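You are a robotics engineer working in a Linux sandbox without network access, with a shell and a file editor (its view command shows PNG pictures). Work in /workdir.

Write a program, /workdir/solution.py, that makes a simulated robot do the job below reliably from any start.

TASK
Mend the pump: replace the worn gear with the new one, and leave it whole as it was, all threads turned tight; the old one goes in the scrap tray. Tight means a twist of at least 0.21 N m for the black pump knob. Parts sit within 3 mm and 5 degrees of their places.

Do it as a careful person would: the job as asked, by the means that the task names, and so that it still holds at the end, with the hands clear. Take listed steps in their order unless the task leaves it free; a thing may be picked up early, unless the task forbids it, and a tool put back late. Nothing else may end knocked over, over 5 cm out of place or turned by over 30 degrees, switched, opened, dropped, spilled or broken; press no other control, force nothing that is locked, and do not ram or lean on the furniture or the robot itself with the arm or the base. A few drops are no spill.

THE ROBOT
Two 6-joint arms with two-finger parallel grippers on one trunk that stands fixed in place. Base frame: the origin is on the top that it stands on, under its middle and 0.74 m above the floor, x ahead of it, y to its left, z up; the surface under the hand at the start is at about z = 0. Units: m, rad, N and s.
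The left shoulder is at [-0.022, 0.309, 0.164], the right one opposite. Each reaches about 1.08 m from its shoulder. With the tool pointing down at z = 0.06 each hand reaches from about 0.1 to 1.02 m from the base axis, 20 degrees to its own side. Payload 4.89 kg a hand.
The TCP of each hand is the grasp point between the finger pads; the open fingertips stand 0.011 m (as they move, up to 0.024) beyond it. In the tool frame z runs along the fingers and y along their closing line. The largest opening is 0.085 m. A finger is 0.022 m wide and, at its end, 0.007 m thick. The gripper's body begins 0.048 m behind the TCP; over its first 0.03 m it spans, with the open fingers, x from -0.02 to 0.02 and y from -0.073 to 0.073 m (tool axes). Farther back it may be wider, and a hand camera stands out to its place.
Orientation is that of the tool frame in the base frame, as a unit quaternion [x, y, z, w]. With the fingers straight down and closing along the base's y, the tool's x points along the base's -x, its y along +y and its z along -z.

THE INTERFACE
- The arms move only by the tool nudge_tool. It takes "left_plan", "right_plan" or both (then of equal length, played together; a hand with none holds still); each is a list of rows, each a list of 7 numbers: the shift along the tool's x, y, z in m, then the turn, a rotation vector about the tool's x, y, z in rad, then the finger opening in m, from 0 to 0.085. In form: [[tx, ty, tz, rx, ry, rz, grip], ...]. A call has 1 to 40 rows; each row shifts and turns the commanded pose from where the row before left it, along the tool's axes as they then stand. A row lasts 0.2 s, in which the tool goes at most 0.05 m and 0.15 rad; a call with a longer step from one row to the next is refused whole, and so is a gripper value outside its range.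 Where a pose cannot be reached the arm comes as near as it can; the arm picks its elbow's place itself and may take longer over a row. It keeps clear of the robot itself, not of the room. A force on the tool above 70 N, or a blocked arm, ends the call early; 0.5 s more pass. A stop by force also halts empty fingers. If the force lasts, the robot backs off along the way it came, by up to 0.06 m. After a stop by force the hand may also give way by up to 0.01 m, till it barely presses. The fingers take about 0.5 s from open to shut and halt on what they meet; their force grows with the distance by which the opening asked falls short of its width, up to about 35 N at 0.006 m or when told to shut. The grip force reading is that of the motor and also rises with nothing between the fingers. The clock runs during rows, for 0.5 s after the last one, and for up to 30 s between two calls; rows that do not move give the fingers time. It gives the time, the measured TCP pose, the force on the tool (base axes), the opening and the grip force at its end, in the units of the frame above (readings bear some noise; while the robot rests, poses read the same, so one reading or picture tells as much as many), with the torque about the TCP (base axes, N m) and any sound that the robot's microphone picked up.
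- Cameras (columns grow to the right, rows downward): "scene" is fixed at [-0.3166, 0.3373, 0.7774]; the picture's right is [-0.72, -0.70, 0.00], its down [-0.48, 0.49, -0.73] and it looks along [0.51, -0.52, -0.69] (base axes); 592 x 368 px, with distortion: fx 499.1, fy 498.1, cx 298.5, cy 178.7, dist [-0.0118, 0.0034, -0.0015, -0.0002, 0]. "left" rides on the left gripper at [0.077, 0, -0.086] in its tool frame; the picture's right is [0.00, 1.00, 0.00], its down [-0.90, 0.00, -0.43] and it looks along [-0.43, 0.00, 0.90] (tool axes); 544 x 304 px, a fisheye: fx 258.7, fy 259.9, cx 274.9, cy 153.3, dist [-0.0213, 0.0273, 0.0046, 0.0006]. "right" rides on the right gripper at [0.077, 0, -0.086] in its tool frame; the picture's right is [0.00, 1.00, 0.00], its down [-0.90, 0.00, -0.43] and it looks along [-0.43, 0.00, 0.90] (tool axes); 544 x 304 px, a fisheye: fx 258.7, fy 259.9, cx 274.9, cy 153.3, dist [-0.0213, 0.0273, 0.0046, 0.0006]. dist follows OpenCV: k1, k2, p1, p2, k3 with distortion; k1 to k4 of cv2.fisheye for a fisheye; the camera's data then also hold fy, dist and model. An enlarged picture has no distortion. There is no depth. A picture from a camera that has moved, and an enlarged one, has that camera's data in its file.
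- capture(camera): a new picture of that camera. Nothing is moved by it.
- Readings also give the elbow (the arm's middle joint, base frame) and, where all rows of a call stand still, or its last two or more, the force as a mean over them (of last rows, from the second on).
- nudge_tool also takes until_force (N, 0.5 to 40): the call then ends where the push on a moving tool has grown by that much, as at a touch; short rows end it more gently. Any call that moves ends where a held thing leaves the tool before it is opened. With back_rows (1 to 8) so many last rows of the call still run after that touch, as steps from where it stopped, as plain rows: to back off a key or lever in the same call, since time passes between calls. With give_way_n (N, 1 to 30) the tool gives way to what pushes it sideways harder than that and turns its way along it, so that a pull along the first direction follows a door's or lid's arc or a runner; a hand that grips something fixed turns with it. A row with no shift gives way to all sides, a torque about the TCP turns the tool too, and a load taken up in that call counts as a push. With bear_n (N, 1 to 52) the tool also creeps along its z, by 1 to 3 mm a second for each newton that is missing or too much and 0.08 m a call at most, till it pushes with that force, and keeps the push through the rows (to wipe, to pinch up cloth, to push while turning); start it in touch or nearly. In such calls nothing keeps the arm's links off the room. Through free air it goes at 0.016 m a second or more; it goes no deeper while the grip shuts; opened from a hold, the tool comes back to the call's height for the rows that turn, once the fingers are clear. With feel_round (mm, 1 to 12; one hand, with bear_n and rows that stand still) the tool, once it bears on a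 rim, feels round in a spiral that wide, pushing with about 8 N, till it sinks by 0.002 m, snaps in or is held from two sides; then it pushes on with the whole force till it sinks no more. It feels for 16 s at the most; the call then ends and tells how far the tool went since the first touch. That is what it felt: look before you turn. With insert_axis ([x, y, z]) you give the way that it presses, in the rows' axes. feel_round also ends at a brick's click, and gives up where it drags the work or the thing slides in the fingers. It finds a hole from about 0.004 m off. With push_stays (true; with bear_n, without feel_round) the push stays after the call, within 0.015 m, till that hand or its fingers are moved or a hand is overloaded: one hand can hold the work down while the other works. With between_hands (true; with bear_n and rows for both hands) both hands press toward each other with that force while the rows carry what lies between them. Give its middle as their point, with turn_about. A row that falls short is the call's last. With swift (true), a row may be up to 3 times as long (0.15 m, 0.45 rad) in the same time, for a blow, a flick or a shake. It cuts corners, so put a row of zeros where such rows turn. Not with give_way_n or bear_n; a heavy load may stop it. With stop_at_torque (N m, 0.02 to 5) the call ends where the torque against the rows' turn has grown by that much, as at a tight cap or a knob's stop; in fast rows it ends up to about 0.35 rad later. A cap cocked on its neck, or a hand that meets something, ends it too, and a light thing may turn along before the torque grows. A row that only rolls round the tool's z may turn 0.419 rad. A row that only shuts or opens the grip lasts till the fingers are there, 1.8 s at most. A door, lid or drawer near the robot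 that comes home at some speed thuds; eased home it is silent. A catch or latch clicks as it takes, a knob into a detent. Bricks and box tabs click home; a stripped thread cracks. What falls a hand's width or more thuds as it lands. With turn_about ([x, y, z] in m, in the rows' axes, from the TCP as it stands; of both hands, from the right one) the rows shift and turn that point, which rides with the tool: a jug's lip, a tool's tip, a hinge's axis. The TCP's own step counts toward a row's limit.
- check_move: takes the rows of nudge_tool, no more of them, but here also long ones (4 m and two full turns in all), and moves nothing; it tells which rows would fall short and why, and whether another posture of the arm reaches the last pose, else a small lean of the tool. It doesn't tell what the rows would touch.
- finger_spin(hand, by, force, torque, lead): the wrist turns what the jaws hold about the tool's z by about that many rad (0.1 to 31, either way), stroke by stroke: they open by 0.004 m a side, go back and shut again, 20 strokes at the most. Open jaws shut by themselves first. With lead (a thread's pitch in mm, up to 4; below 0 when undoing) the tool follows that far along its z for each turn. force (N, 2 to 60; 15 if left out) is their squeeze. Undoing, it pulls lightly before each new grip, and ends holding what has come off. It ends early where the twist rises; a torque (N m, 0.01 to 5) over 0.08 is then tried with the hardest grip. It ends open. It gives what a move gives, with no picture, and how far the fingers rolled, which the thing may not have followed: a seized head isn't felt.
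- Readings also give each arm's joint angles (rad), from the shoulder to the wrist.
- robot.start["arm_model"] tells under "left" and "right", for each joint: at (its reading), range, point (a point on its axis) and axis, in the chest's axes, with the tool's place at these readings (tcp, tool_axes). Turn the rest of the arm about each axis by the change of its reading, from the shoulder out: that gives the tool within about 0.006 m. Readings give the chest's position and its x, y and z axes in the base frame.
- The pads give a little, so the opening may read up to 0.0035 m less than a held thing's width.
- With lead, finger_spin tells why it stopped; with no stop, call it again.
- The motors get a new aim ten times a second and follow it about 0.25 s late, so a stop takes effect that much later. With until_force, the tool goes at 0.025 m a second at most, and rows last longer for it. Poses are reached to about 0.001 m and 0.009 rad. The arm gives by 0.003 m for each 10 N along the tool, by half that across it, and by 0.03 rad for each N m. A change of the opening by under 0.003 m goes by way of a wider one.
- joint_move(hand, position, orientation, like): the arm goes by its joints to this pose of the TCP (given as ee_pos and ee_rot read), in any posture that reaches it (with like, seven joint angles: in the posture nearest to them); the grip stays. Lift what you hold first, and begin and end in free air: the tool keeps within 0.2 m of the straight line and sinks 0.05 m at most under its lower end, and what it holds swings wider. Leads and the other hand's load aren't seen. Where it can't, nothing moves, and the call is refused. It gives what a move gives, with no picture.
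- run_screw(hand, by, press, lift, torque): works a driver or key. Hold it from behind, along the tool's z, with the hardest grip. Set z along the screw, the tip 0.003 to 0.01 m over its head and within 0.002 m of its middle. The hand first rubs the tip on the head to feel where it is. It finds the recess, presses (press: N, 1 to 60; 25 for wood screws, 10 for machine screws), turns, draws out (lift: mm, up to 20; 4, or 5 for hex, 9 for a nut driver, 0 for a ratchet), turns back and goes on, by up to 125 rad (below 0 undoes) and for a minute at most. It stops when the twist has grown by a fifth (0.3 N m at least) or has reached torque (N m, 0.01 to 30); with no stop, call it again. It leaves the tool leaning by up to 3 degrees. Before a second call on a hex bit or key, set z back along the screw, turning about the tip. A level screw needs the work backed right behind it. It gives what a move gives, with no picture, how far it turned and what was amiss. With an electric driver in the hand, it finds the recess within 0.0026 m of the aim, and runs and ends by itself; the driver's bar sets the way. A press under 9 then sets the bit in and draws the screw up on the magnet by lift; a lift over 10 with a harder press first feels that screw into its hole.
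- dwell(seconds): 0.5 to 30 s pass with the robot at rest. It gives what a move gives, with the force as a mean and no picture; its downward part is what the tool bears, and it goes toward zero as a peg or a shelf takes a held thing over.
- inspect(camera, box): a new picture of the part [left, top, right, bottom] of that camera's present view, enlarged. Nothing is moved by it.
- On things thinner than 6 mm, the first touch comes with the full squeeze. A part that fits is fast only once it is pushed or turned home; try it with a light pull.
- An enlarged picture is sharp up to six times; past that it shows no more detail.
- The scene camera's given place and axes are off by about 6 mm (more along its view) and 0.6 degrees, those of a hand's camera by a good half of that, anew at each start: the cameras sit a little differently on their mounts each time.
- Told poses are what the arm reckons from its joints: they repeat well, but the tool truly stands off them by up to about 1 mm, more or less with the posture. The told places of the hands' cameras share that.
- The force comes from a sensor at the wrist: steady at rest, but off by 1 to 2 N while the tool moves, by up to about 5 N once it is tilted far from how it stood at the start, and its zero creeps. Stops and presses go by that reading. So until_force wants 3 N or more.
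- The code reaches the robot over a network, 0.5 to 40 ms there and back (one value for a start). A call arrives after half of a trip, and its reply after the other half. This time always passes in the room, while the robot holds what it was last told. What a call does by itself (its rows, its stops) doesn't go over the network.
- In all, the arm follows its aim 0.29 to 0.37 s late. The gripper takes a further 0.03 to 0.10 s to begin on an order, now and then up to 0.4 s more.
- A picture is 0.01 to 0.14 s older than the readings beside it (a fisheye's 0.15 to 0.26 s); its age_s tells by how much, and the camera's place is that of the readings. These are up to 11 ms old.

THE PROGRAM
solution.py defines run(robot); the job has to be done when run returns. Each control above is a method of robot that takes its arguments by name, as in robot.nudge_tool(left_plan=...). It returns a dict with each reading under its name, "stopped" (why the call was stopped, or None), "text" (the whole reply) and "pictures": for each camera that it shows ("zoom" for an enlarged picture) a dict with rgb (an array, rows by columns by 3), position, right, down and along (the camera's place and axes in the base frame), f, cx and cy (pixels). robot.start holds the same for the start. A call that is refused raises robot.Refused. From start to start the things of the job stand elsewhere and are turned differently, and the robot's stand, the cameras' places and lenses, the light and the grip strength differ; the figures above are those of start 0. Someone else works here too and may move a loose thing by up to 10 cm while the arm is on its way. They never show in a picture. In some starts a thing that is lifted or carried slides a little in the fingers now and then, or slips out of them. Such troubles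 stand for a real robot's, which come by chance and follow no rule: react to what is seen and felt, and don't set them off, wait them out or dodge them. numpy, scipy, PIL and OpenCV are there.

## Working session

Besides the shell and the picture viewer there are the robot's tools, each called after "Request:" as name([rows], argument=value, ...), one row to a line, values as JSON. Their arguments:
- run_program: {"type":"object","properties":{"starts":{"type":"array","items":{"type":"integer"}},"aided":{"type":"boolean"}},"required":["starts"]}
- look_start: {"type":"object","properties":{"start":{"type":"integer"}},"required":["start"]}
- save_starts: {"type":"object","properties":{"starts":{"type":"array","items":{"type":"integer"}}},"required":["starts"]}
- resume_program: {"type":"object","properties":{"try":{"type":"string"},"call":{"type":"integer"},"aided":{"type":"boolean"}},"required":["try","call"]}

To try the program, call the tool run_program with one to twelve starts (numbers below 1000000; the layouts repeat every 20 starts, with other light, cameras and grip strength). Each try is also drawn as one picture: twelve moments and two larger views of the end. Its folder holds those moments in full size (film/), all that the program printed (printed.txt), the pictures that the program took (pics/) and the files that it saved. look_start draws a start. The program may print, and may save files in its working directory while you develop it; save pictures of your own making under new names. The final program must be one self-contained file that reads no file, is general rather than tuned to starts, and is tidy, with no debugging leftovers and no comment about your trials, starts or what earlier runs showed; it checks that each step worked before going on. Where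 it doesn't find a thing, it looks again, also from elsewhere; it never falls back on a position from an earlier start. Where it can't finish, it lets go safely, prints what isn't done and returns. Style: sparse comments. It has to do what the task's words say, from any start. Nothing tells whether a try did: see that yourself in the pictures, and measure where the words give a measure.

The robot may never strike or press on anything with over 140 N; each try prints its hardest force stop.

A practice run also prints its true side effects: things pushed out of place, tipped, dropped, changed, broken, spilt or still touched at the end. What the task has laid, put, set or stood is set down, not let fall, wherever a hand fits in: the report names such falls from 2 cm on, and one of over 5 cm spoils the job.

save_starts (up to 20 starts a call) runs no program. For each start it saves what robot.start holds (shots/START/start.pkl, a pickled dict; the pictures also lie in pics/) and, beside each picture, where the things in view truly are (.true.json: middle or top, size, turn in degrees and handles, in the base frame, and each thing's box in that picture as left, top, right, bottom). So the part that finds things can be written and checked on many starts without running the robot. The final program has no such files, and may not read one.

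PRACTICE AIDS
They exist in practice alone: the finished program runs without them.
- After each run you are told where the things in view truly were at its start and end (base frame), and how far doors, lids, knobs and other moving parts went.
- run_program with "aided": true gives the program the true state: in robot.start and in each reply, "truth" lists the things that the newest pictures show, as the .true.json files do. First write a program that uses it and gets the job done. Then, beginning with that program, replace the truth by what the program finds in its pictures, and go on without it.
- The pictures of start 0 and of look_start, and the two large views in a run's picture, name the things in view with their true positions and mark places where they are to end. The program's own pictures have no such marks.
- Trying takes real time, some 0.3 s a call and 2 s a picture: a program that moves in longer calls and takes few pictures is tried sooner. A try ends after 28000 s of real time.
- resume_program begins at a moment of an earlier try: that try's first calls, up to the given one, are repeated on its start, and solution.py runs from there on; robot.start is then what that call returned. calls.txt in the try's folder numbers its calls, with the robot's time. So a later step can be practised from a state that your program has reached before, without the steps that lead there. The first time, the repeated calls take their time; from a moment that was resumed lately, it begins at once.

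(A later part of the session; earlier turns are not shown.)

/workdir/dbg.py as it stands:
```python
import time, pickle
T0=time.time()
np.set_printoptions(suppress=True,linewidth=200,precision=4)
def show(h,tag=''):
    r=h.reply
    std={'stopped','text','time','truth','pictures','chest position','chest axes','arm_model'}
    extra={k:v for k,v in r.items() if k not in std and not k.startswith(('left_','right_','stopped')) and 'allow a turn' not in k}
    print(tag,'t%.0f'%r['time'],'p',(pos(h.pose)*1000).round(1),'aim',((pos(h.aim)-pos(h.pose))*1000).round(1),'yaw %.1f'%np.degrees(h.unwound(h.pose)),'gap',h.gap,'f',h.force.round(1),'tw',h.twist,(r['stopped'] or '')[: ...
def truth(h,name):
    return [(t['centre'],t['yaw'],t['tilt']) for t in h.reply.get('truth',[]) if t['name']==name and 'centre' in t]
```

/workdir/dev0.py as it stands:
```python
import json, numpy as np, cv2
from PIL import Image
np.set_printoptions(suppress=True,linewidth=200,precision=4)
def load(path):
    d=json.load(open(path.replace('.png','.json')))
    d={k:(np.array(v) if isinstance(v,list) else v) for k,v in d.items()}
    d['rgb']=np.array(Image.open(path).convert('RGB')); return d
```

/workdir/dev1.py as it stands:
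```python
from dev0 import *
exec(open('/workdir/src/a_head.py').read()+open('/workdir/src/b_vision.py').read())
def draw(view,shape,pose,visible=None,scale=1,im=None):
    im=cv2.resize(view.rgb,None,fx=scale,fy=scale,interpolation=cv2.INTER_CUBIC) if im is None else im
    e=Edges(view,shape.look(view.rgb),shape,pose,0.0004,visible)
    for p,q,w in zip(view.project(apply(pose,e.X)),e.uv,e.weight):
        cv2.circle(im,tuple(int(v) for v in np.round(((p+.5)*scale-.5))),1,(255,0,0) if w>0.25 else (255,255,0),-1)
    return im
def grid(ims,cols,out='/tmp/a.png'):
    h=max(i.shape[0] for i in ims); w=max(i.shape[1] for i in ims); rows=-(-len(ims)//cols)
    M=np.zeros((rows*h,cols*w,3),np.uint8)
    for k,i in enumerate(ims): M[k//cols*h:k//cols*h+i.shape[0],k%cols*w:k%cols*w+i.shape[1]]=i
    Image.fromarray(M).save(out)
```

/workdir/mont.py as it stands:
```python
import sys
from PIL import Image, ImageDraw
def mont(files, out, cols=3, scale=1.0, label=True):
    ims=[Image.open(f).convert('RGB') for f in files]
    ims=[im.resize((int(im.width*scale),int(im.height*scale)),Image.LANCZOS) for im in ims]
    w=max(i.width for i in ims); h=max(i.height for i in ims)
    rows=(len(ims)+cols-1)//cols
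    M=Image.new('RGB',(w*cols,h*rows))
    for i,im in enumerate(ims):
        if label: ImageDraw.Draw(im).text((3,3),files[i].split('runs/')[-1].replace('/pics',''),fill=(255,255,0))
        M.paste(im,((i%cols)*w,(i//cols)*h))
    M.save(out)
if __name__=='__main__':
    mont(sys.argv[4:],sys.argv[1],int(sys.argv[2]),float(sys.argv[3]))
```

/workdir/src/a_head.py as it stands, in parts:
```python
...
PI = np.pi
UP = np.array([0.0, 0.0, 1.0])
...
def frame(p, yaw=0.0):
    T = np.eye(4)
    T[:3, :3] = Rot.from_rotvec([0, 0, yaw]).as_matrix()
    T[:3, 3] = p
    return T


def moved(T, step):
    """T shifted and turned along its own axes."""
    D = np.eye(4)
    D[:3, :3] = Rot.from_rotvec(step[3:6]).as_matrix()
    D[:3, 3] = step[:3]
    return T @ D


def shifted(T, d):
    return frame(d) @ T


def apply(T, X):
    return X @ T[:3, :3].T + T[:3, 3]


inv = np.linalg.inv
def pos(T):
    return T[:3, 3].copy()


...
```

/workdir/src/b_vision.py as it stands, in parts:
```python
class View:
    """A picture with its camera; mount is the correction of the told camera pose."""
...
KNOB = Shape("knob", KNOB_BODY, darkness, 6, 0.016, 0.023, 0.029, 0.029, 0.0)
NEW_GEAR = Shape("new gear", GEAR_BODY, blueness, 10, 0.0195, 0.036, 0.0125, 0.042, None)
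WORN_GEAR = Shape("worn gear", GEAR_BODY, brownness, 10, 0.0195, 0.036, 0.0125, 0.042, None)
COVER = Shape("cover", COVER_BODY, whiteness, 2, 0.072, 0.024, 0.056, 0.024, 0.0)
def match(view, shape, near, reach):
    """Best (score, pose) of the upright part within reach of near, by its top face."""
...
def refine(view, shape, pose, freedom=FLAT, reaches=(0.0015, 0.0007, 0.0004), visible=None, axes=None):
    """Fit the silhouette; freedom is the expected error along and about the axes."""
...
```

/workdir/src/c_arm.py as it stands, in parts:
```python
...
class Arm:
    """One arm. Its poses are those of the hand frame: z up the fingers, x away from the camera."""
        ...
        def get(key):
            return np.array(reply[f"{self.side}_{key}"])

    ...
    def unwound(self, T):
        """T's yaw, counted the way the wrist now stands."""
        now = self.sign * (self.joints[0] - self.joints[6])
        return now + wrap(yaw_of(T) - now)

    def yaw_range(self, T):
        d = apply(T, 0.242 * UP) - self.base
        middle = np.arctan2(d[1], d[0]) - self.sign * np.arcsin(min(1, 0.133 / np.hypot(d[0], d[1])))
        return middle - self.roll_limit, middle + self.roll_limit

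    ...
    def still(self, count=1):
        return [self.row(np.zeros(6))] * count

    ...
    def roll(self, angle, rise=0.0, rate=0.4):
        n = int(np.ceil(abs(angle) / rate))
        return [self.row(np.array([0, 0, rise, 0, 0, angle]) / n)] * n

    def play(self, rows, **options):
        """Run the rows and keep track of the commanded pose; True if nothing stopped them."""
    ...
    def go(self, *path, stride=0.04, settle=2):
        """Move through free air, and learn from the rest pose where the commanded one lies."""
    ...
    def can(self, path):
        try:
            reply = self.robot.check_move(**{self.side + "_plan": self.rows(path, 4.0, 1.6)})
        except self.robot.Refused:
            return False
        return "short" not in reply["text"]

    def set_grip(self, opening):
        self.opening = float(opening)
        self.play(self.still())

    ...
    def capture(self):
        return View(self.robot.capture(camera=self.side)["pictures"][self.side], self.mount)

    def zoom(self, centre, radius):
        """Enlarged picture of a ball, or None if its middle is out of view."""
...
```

```bash
cd /workdir; d=$(ls -d runs/* | tail -1); echo $d; cut -c1-330 $d/printed.txt | head -64; ls $d/pics/*.png | xargs -n1 basename | tr '\n' ' '
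```

```text
runs/008_start1
start t200 p [229.5 -20.3 129.9] aim [0. 0. 0.] yaw 90.2 gap 0.056 f [ 0.1 -0.1 -2.7] tw -0.01  
put t207 p [339.5 140.7  24.1] aim [ 0.4 -0.5  0. ] yaw 90.2 gap 0.056 f [ 1.2  1.5 -1.4] tw 0.01 stopped in row 5 (right hand): TOUCH; 's line, as far along as t 
worn gear 0.9062439799308777 0.893048128342246 [230.2972 -36.7408  30.    ] 0.015615480009314321
grip t216 p [229.8 -36.9  72.2] aim [ 0.3  0.1 -0.2] yaw 89.8 gap 0.0122 f [1.4 1.1 0.5] tw 0.02  
lift t217 p [229.8 -36.9  79.6] aim [0.2 0.1 0.3] yaw 89.8 gap 0.0122 f [ 0.4  0.8 -0.3] tw 0.0  
lift t219 p [230.  -36.9  88.1] aim [ 0.   0.  -0.1] yaw 89.8 gap 0.0122 f [ 0.6  0.8 -0.4] tw -0.01  
lift t220 p [230.1 -36.8  96.2] aim [-0.  -0.  -0.2] yaw 89.8 gap 0.0122 f [ 1.   0.9 -0.6] tw 0.0  
put t226 p [229.6 239.7  46.2] aim [ 0.3  0.3 -0. ] yaw 90.3 gap 0.0122 f [1.6 0.6 1.5] tw 0.02 stopped in row 5 (right hand): TOUCH; 's line, as far along as t 
[([0.23, 0.24, 0.022], -72.0, 0)]
[([0.23, -0.004, 0.048], -90.0, 0)]
new gear 0.9377583265304565 0.806282722513089 [ 223.9654 -228.0027   -0.    ] 3.96586015214396
grip t242 p [ 223.5 -227.8   42. ] aim [ 0.3 -0.1 -0. ] yaw 89.8 gap 0.0122 f [1.  0.5 0.4] tw 0.04  
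off (0, 0, 0) hover err [-0.7 -0.1 19.2]
  left [-0.3  0.1  0.5] [0.5 0.9 0.8]
off (1.2, 0, 0) hover err [-0.1 -0.2 19. ]
  left [-0.8  0.   0.1] [0.8 0.1 1.1]
off (0, 2.5, 0) hover err [-0.1 -0.1 19.2]
  left [-0.1 -0.4 15.6] [1.1 0.4 1.6]
  feel t264 p [229.8 -35.9  72.1] aim [-0.1  0.   0. ] yaw 85.9 gap 0.0122 f [-0.5 -2.   6.4] tw 0.03 stopped in row 3 (right hand): it sank and bears again, or is held from two sides; the commanded pose is now t {'the right tool went since the first touch': [0.0001, -0.0015, -0.0152]}
  left [-0.  -1.9  0.1]
off (0, 0, 8) hover err [-0.7 -0.2 19.6]
  left [-0.   0.2 12.9] [ 0.6  1.  -0.7]
  feel t276 p [229.8 -37.7  72.3] aim [-0.2 -0.   0. ] yaw 94.6 gap 0.0122 f [0.5 0.2 6.3] tw 0.01 stopped in row 3 (right hand): it sank and bears again, or is held from two sides; the commanded pose is now t {'the right tool went since the first touch': [0.0003, -0.0014, 0.0003]}
  left [-0.  -1.1  0.3]
off (0, 0, 0) hover err [ 0.3 -0.4 18.6]
  left [0.1 0.1 0.1] [0.4 0.1 1.5]
[([0.23, -0.036, 0.048], -71.0, 0)] []
cover 0.4632663130760193 0.2938775510204082 [339.7549 136.1659   0.    ] 176.40486727282544
grip t298 p [340.1 137.6  29. ] aim [0.1 0.4 0. ] yaw 176.3 gap 0.0288 f [ 0.5 -1.6 17.2] tw 0.03 stopped in row 1 (right hand): the held thing left the tool; the commanded pose is now the measured one 
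off (0, 0, 0) hover err [ 0.2 -0.3 39.7]
  left [ 0.1  0.  -4.7] [0.3 1.2 0.8]
off (1.2, 0, 0) hover err [ 0.2  0.  39.7]
  left [ 0.4  0.4 -4.9] [0.6 0.6 0.5]
off (0, 2.5, 0) hover err [-0.4 -0.3 39.3]
  left [-0.3  0.4 -4.5] [0.6 0.1 1. ]
off (0, 0, 0) hover err [-0.4  0.6 39.2]
  left [ 0.5  0.5 -4.7] [0.3 0.3 0.5]
[([0.389, 0.188, 0.012], -102.0, 0)]
knob 0.7542166113853455 0.9915254237288136 [320.4175 -50.6529   0.    ] -1.2863087006027853
grip t339 p [321.  -51.   29.8] aim [-0.4  0.2 -0.5] yaw -1.5 gap 0.0317 f [0.6 0.6 1. ] tw 0.05  
off (0, 0, 0) hover err [0.  0.3 9.7]
  left [-0.1  0.7  3.7] [ 0.2 -0.1  1.1]
  feel t352 p [230.4 -71.  109.2] aim [ 0.2 -0.6  0.2] yaw -1.9 gap 0.0317 f [0.1 1.2 8.7] tw 0.01 stopped in row 3 (right hand): it sank and bears again, or is held from two sides; the commanded pose is now t {'the right tool went since the first touch': [-0.0001, 0.0, -0.0002]}
  left [-0.2  0.7  3.5]
off (1.5, 0, 0) hover err [ 0.6  0.2 12.8]
  left [ 0.3  0.3 12.2] [ 0.7  0.3 -0.2]
  feel t361 p [230.2 -71.2 109.6] aim [-0.  -0.5 -0. ] yaw -1.9 gap 0.0317 f [-0.4  0.8  6.5] tw 0.04 stopped in row 3 (right hand): it sank and bears again, or is held from two sides; the commanded pose is now t {'the right tool went since the first touch': [-0.0013, 0.0, -0.0007]}
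  left [-1.9  0.6  3.9]
off (0, 3, 0) hover err [-0.6  0.  12.8]
  left [-0.5  0.  12.5] [0.6 1.1 1.2]
  feel t369 p [230.3 -71.2 109.3] aim [ 0.1 -0.  -0. ] yaw -1.5 gap 0.0317 f [-0.2 -0.5  6.9] tw 0.02 stopped in row 3 (right hand): it sank and bears again, or is held from two sides; the commanded pose is now t {'the right tool went since the first touch': [0.0003, -0.0024, -0.0089]}
  left [-0.3 -2.5  3.6]
off (0, 0, 0) hover err [-0.3  0.  10.5]
  left [-0.1  0.4  3.9] [0.8 0.5 0.4]
  feel t380 p [230.4 -71.4 109.3] aim [ 0.1 -0.3  0.3] yaw -1.9 gap 0.0317 f [0.4 2.  7.8] tw 0.03 stopped in row 3 (right hand): it sank and bears again, or is held from two sides; the commanded pose is now t {'the right tool went since the first touch': [-0.0001, 0.0, -0.0002]}
  left [-0.2  0.3  3.6]
[([0.321, 0.01, 0.012], -63.0, 0), ([0.23, -0.071, 0.088], -61.0, 0)]
132_zoom.png 134_zoom.png 141_zoom.png 145_zoom.png 151_zoom.png 158_zoom.png 160_zoom.png 162_zoom.png 166_zoom.png 168_zoom.png 171_zoom.png 196_zoom.png 199_zoom.png 203_zoom.png 205_zoom.png 207_zoom.png 226_right.png 228_zoom.png 232_zoom.png 234_zoom.png 237_zoom.png 
```

```bash
cd /workdir; p=runs/008_start1/pics; python3 mont.py /tmp/a.png 4 0.85 $p/{132,134,158,160,168,171,199,203,226,234,237,196}_*.png
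```

```text
(no output)
```

View /tmp/a.png

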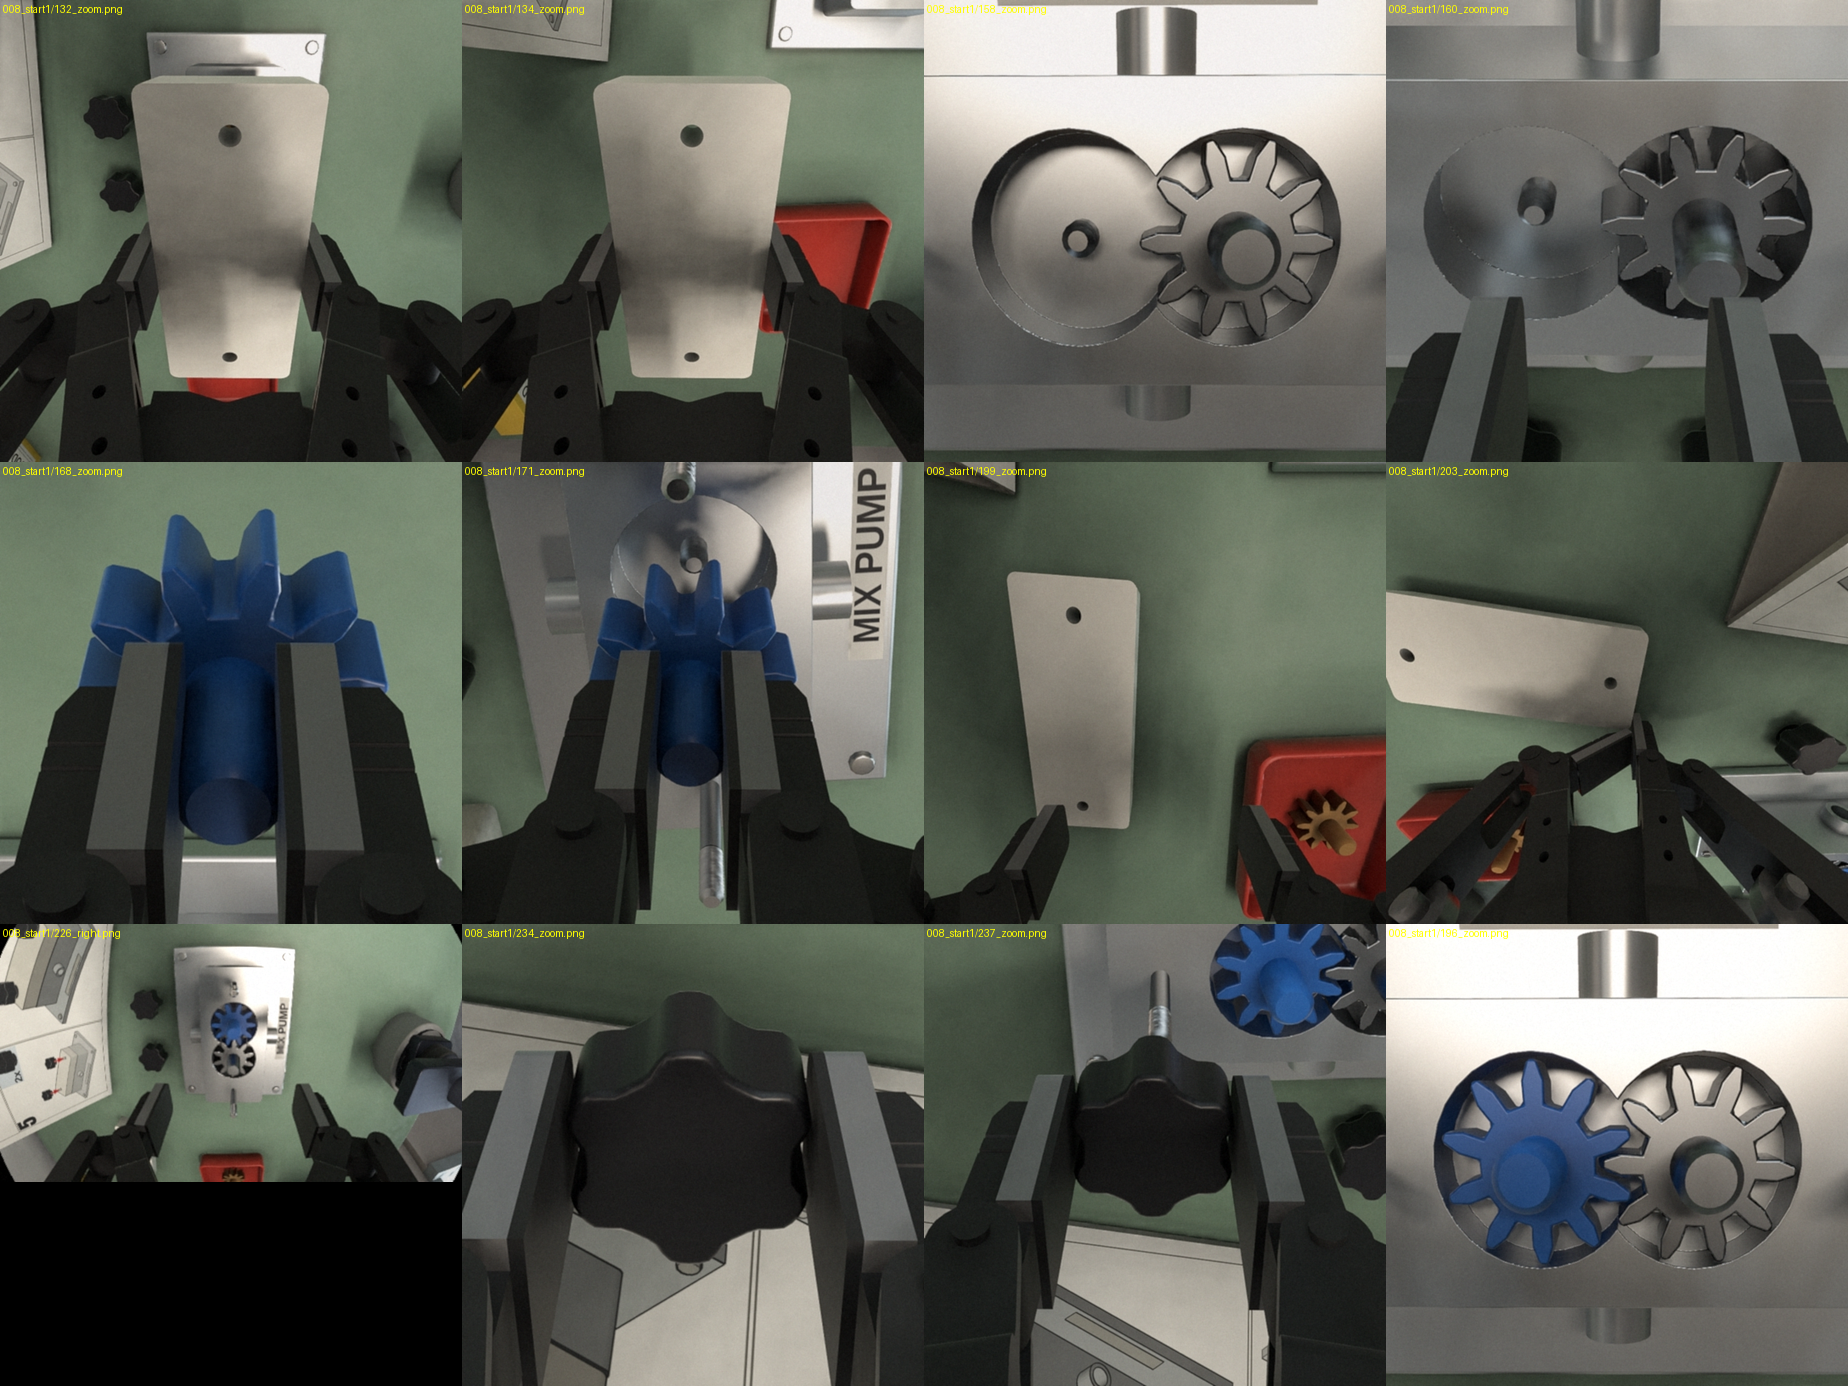

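```bash
cd /workdir; cat >> dev1.py <<'E'
FL=np.diag([-1.,1,-1,1])
_c=np.eye(4); _a=np.radians(25.5); _c[:3,:3]=np.c_[[0,1,0],[-np.cos(_a),0,-np.sin(_a)],[-np.sin(_a),0,np.cos(_a)]]; _c[:3,3]=[0.077,0,-0.086]
def hand_of(v): return v.told@inv(_c)@FL
def fmt(T): return '%s rot %s'%((pos(T)*1000).round(2),np.degrees(Rot.from_matrix(T[:3,:3]).as_euler('ZYX'))[::-1].round(2))
E
cat > t3.py <<'E'
from dev1 import *
P='runs/008_start1/pics/%03d_zoom.png'
m=np.array([0.4,0.97,1.09,-1.28,-1.5,-0.74])/1000
ims=[]
def vis(H,gap):
    def f(X):
        x=apply(inv(H),X); return (x[:,0]<-0.013)|(np.abs(x[:,1])<gap/2-0.002)
    return f
for sh,i0,near,ig,ids,gap in [(KNOB,228,[.3204,-.0507,0],232,[232,234,237],0.032),(NEW_GEAR,162,[.224,-.228,0],166,[166,168,171],0.0125),(WORN_GEAR,141,[.23,-.037,.03],145,[145,151],0.0125),(COVER,None,None,None,[132,134],0.056)]:
    if i0:
        v=View(load(P%i0),m); s,T=refine(v,sh,match(v,sh,np.array(near),0.006)[1]); H=inv(hand_of(View(load(P%ig))))@T
    else: H=frame([0,0,-0.024])
    print(sh.name,fmt(H))
    for i in ids:
        v=View(load(P%i),m); Hd=hand_of(v)
        for fr in ([.003,.001,.003,.01,.05,.03],[.003,.001,.003,.001,.001,.03]):
            s,T=refine(v,sh,Hd@H,np.array(fr),(0.004,0.002,0.0007,0.0004),vis(Hd,gap),axes=Hd@frame([0,0,-0.012])); print('  ',i,round(s,2),fmt(inv(Hd)@T))
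        if i in(232,234,237,168,132,134): ims.append(draw(v,sh,T,vis(Hd,gap)))
grid(ims,3)
E
python3 t3.py
```

```text
knob [ -1.07   1.13 -29.32] rot [0.17 0.09 0.18]
   232 0.72 [  0.29  -0.33 -30.63] rot [-0.09 -1.03  0.55]
   232 0.74 [ -0.04  -0.25 -30.54] rot [0.16 0.09 0.68]
   234 0.87 [ -0.46  -0.36 -33.73] rot [ 0.17  0.34 -0.14]
   234 0.88 [ -0.38  -0.37 -33.75] rot [ 0.17  0.09 -0.16]
   237 0.92 [ -0.52  -0.37 -33.73] rot [0.2  0.41 0.08]
   237 0.9 [ -0.41  -0.36 -33.78] rot [0.17 0.09 0.05]
new gear [ -0.22  -0.   -41.29] rot [  0.07  -0.15 -85.97]
   166 1.0 [  0.43  -0.39 -41.37] rot [  0.63  -0.33 -85.74]
   166 1.0 [  0.36  -0.37 -41.39] rot [  0.07  -0.15 -85.69]
   168 1.0 [  0.38  -0.37 -41.08] rot [  0.7   -0.3  -86.05]
   168 1.0 [  0.31  -0.35 -41.12] rot [  0.07  -0.15 -86.  ]
   171 1.0 [  0.27  -0.55 -41.62] rot [  0.21  -0.35 -85.81]
   171 1.0 [  0.28  -0.53 -41.68] rot [  0.07  -0.15 -85.75]
worn gear [  0.21  -0.02 -41.57] rot [  0.02   0.1  -89.73]
   145 0.0 [ -0.21   0.32 -41.55] rot [ -0.07   0.13 -90.01]
   145 0.0 [ -0.16   0.31 -41.55] rot [  0.02   0.1  -90.01]
   151 1.0 [  0.4   -0.33 -41.05] rot [  0.34   0.13 -89.92]
   151 1.0 [  0.36  -0.33 -41.06] rot [  0.02   0.1  -89.93]
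cover [  0.   0. -24.] rot [0. 0. 0.]
   132 0.73 [ -1.31  -0.46 -23.45] rot [ 0.25 -0.15 -0.15]
   132 0.72 [ -1.31  -0.53 -23.54] rot [ 0.   -0.02 -0.15]
   134 0.97 [ -1.32  -0.46 -23.49] rot [ 0.29 -0.14 -0.19]
   134 0.97 [ -1.2   -0.55 -23.51] rot [ 0.02 -0.04 -0.22]
```

View /tmp/a.png

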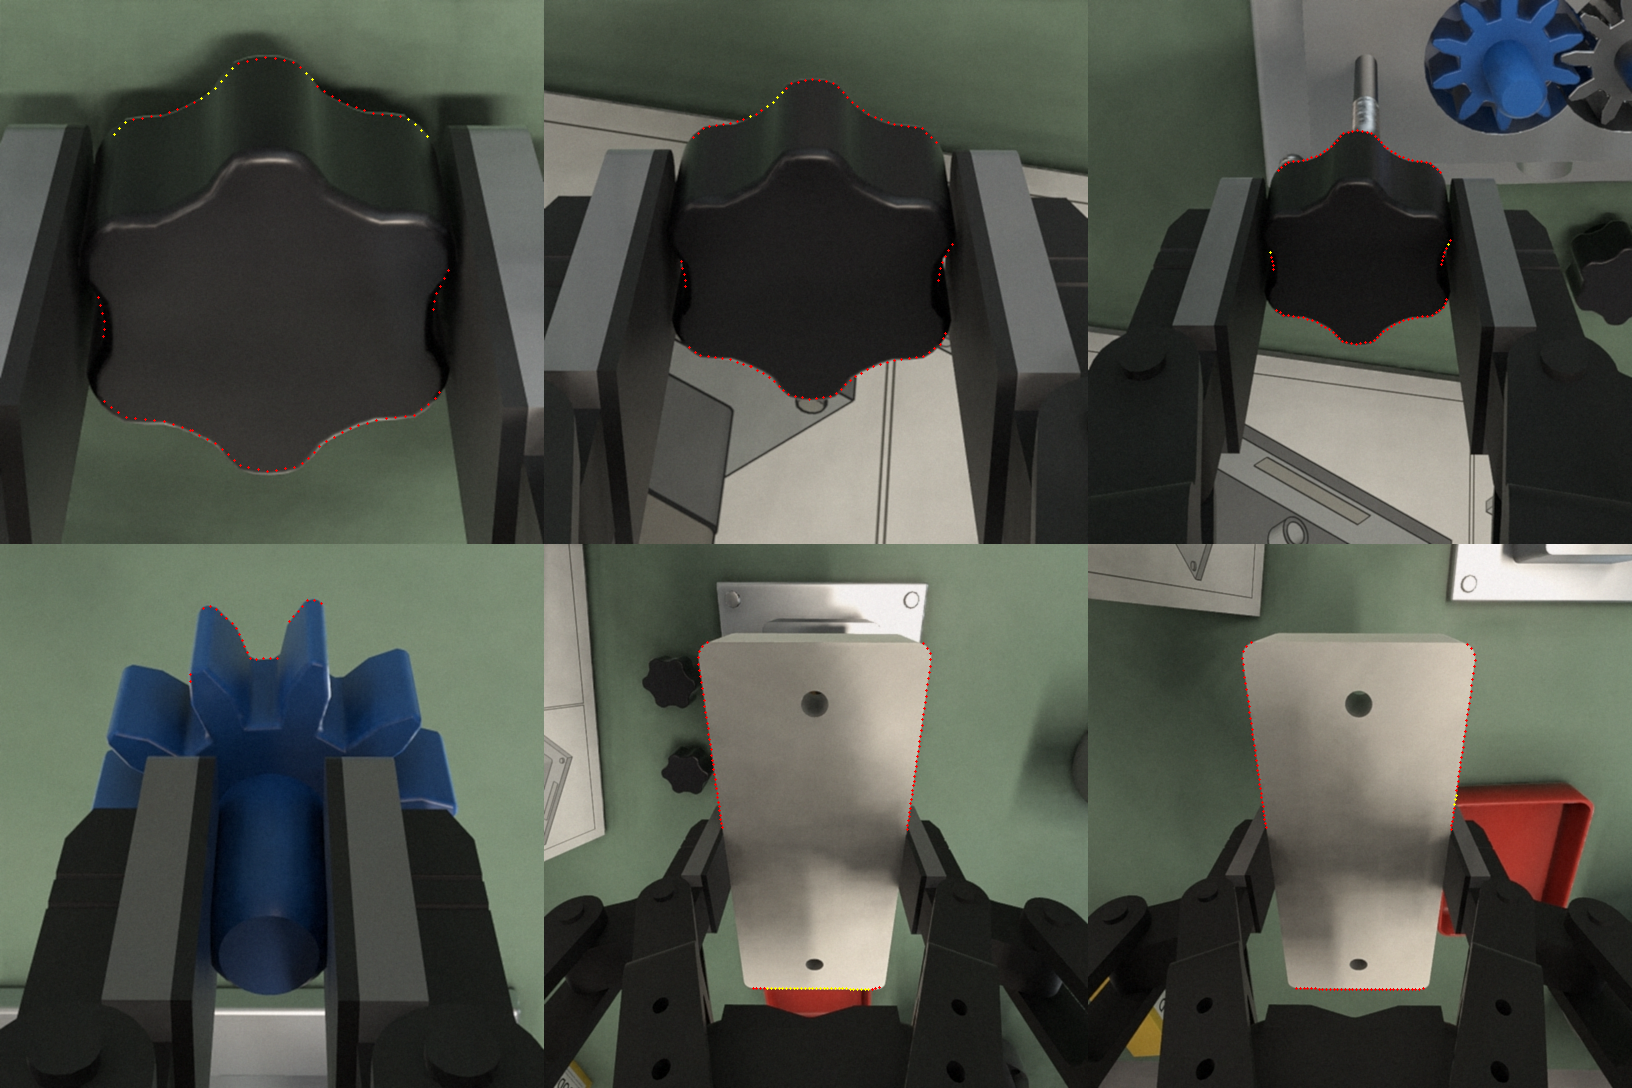

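```bash
cd /workdir; cat > e5.py <<'E'
def grasp(p,yaw,lean): return moved(moved(frame(np.array(p)+[0,0,0.026+0.006*lean],yaw),[0,0,0,0,lean,0]),[0,0,0.016,0,0,0])
def run(robot):
    tr={t['name']:t for t in robot.start['truth']}
    C=np.array(tr['white pump cover']['centre'])*[1,1,0]; G=np.array(tr['new gear']['centre'])*[1,1,0]
    t=tr['scrap tray']; Tr=np.array(t.get('top',t.get('centre')))*[1,1,0]+[0,0,0.004]
    print('wall',time.time(),C,G,Tr)
    arms=[Arm(robot,s) for s in('right','left')]
    for a in arms:
        a.lens=robot.start['pictures'][a.side]
        a.go(shifted(a.aim,(0.42-a.aim[2,3])*UP),settle=0)
    for a in arms:
        ok=a.go(moved(frame([0.33,-a.sign*0.24,0.42]),[0,0,0,0,0.445,0])); a.capture()
        if not ok: show(a,'SURVEY')
    for a in arms:
        if not a.go(frame([0.33,-a.sign*0.30,0.60]),settle=0): show(a,'PARK')
    for a in arms:
        s=a.sign; out=[]
        for yaw,off,z in [(0,(0.03,0),0.27),(0,(0.05,0.04*s),0.145),(s*PI/2,(0,0),0.15),(s*PI,(0.02,-0.04*s),0.145)]:
            T=moved(frame(C+[0,0,z],yaw),[*off,0,0,0,0]); ok=a.can([T]); out.append(int(ok))
            if ok:
                if not a.go(T): show(a,'VIEW')
                a.zoom(C+[0,0,0.085],0.075)
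        a.go(frame(C+[0,0,0.15],0),settle=0)
        print(a.side,'views',out)
        for k in(-1,1):
            K=C+[0,k*0.051,0.099]; lo,hi=a.yaw_range(frame(K))
            print('  knob',k,a.can([frame(K+[0,0,0.05],lo),frame(K,lo),frame(K,(lo+hi)/2),frame(K,hi)]),end='')
        print('  cover',[a.can([frame(C+[0,0,0.15],y),frame(C+[0,0,0.07],y)]) for y in(PI/2,-PI/2)])
        for name,p in(('gear',G),('tray',Tr)):
            rad=np.arctan2(p[1]-a.base[1],p[0]-a.base[0]); line=''
            for lean,dy in[(0,0),(0,1.57),(0,-1.57),(0.3,0),(0.5,0),(0.5,0.7),(0.5,-0.7),(0.7,0)]:
                T=grasp(p,rad+dy,lean); line+=' %.1f/%.1f:%d'%(lean,dy,a.can([shifted(T,0.1*UP),T]))
            print('  ',name,line)
        if a.side=='right' and abs(C[0]-0.23)+abs(C[1]+0.02)<0.01 and abs(G[1]+0.227)<0.005:
            K=np.array([0.23,-0.0714,0.099]); a.opening=0.042; a.go(frame(K+[0,0,0.04],0)); a.go(frame(K,0)); a.set_grip(0)
            for d,n in[(0.04,10),(0.2,4),(-0.2,4),(-0.04,12),(-0.08,12)]:
                line=''
                for i in range(n):
                    a.play(a.roll(d)+a.still(1)); line+=' %.3f:%.2f'%(a.unwound(a.pose),a.twist)
                    if a.stopped or 'sound' in a.reply['text'] or 'heard' in a.reply['text']: show(a,'!')
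                print(line); a.capture(); print(truth(a,'black pump knob'))
            show(a); a.set_grip(0.042); a.go(frame(K+[0,0,0.06],0))
        a.go(frame([0.33,-s*0.2,0.42]),frame([0.33,-s*0.30,0.60]),settle=0)
    print('wall',time.time())
E
cat src/a_head.py src/b_vision.py src/c_arm.py dbg.py e5.py > solution.py; python3 -c "import solution"
```

```text
(no output)
```

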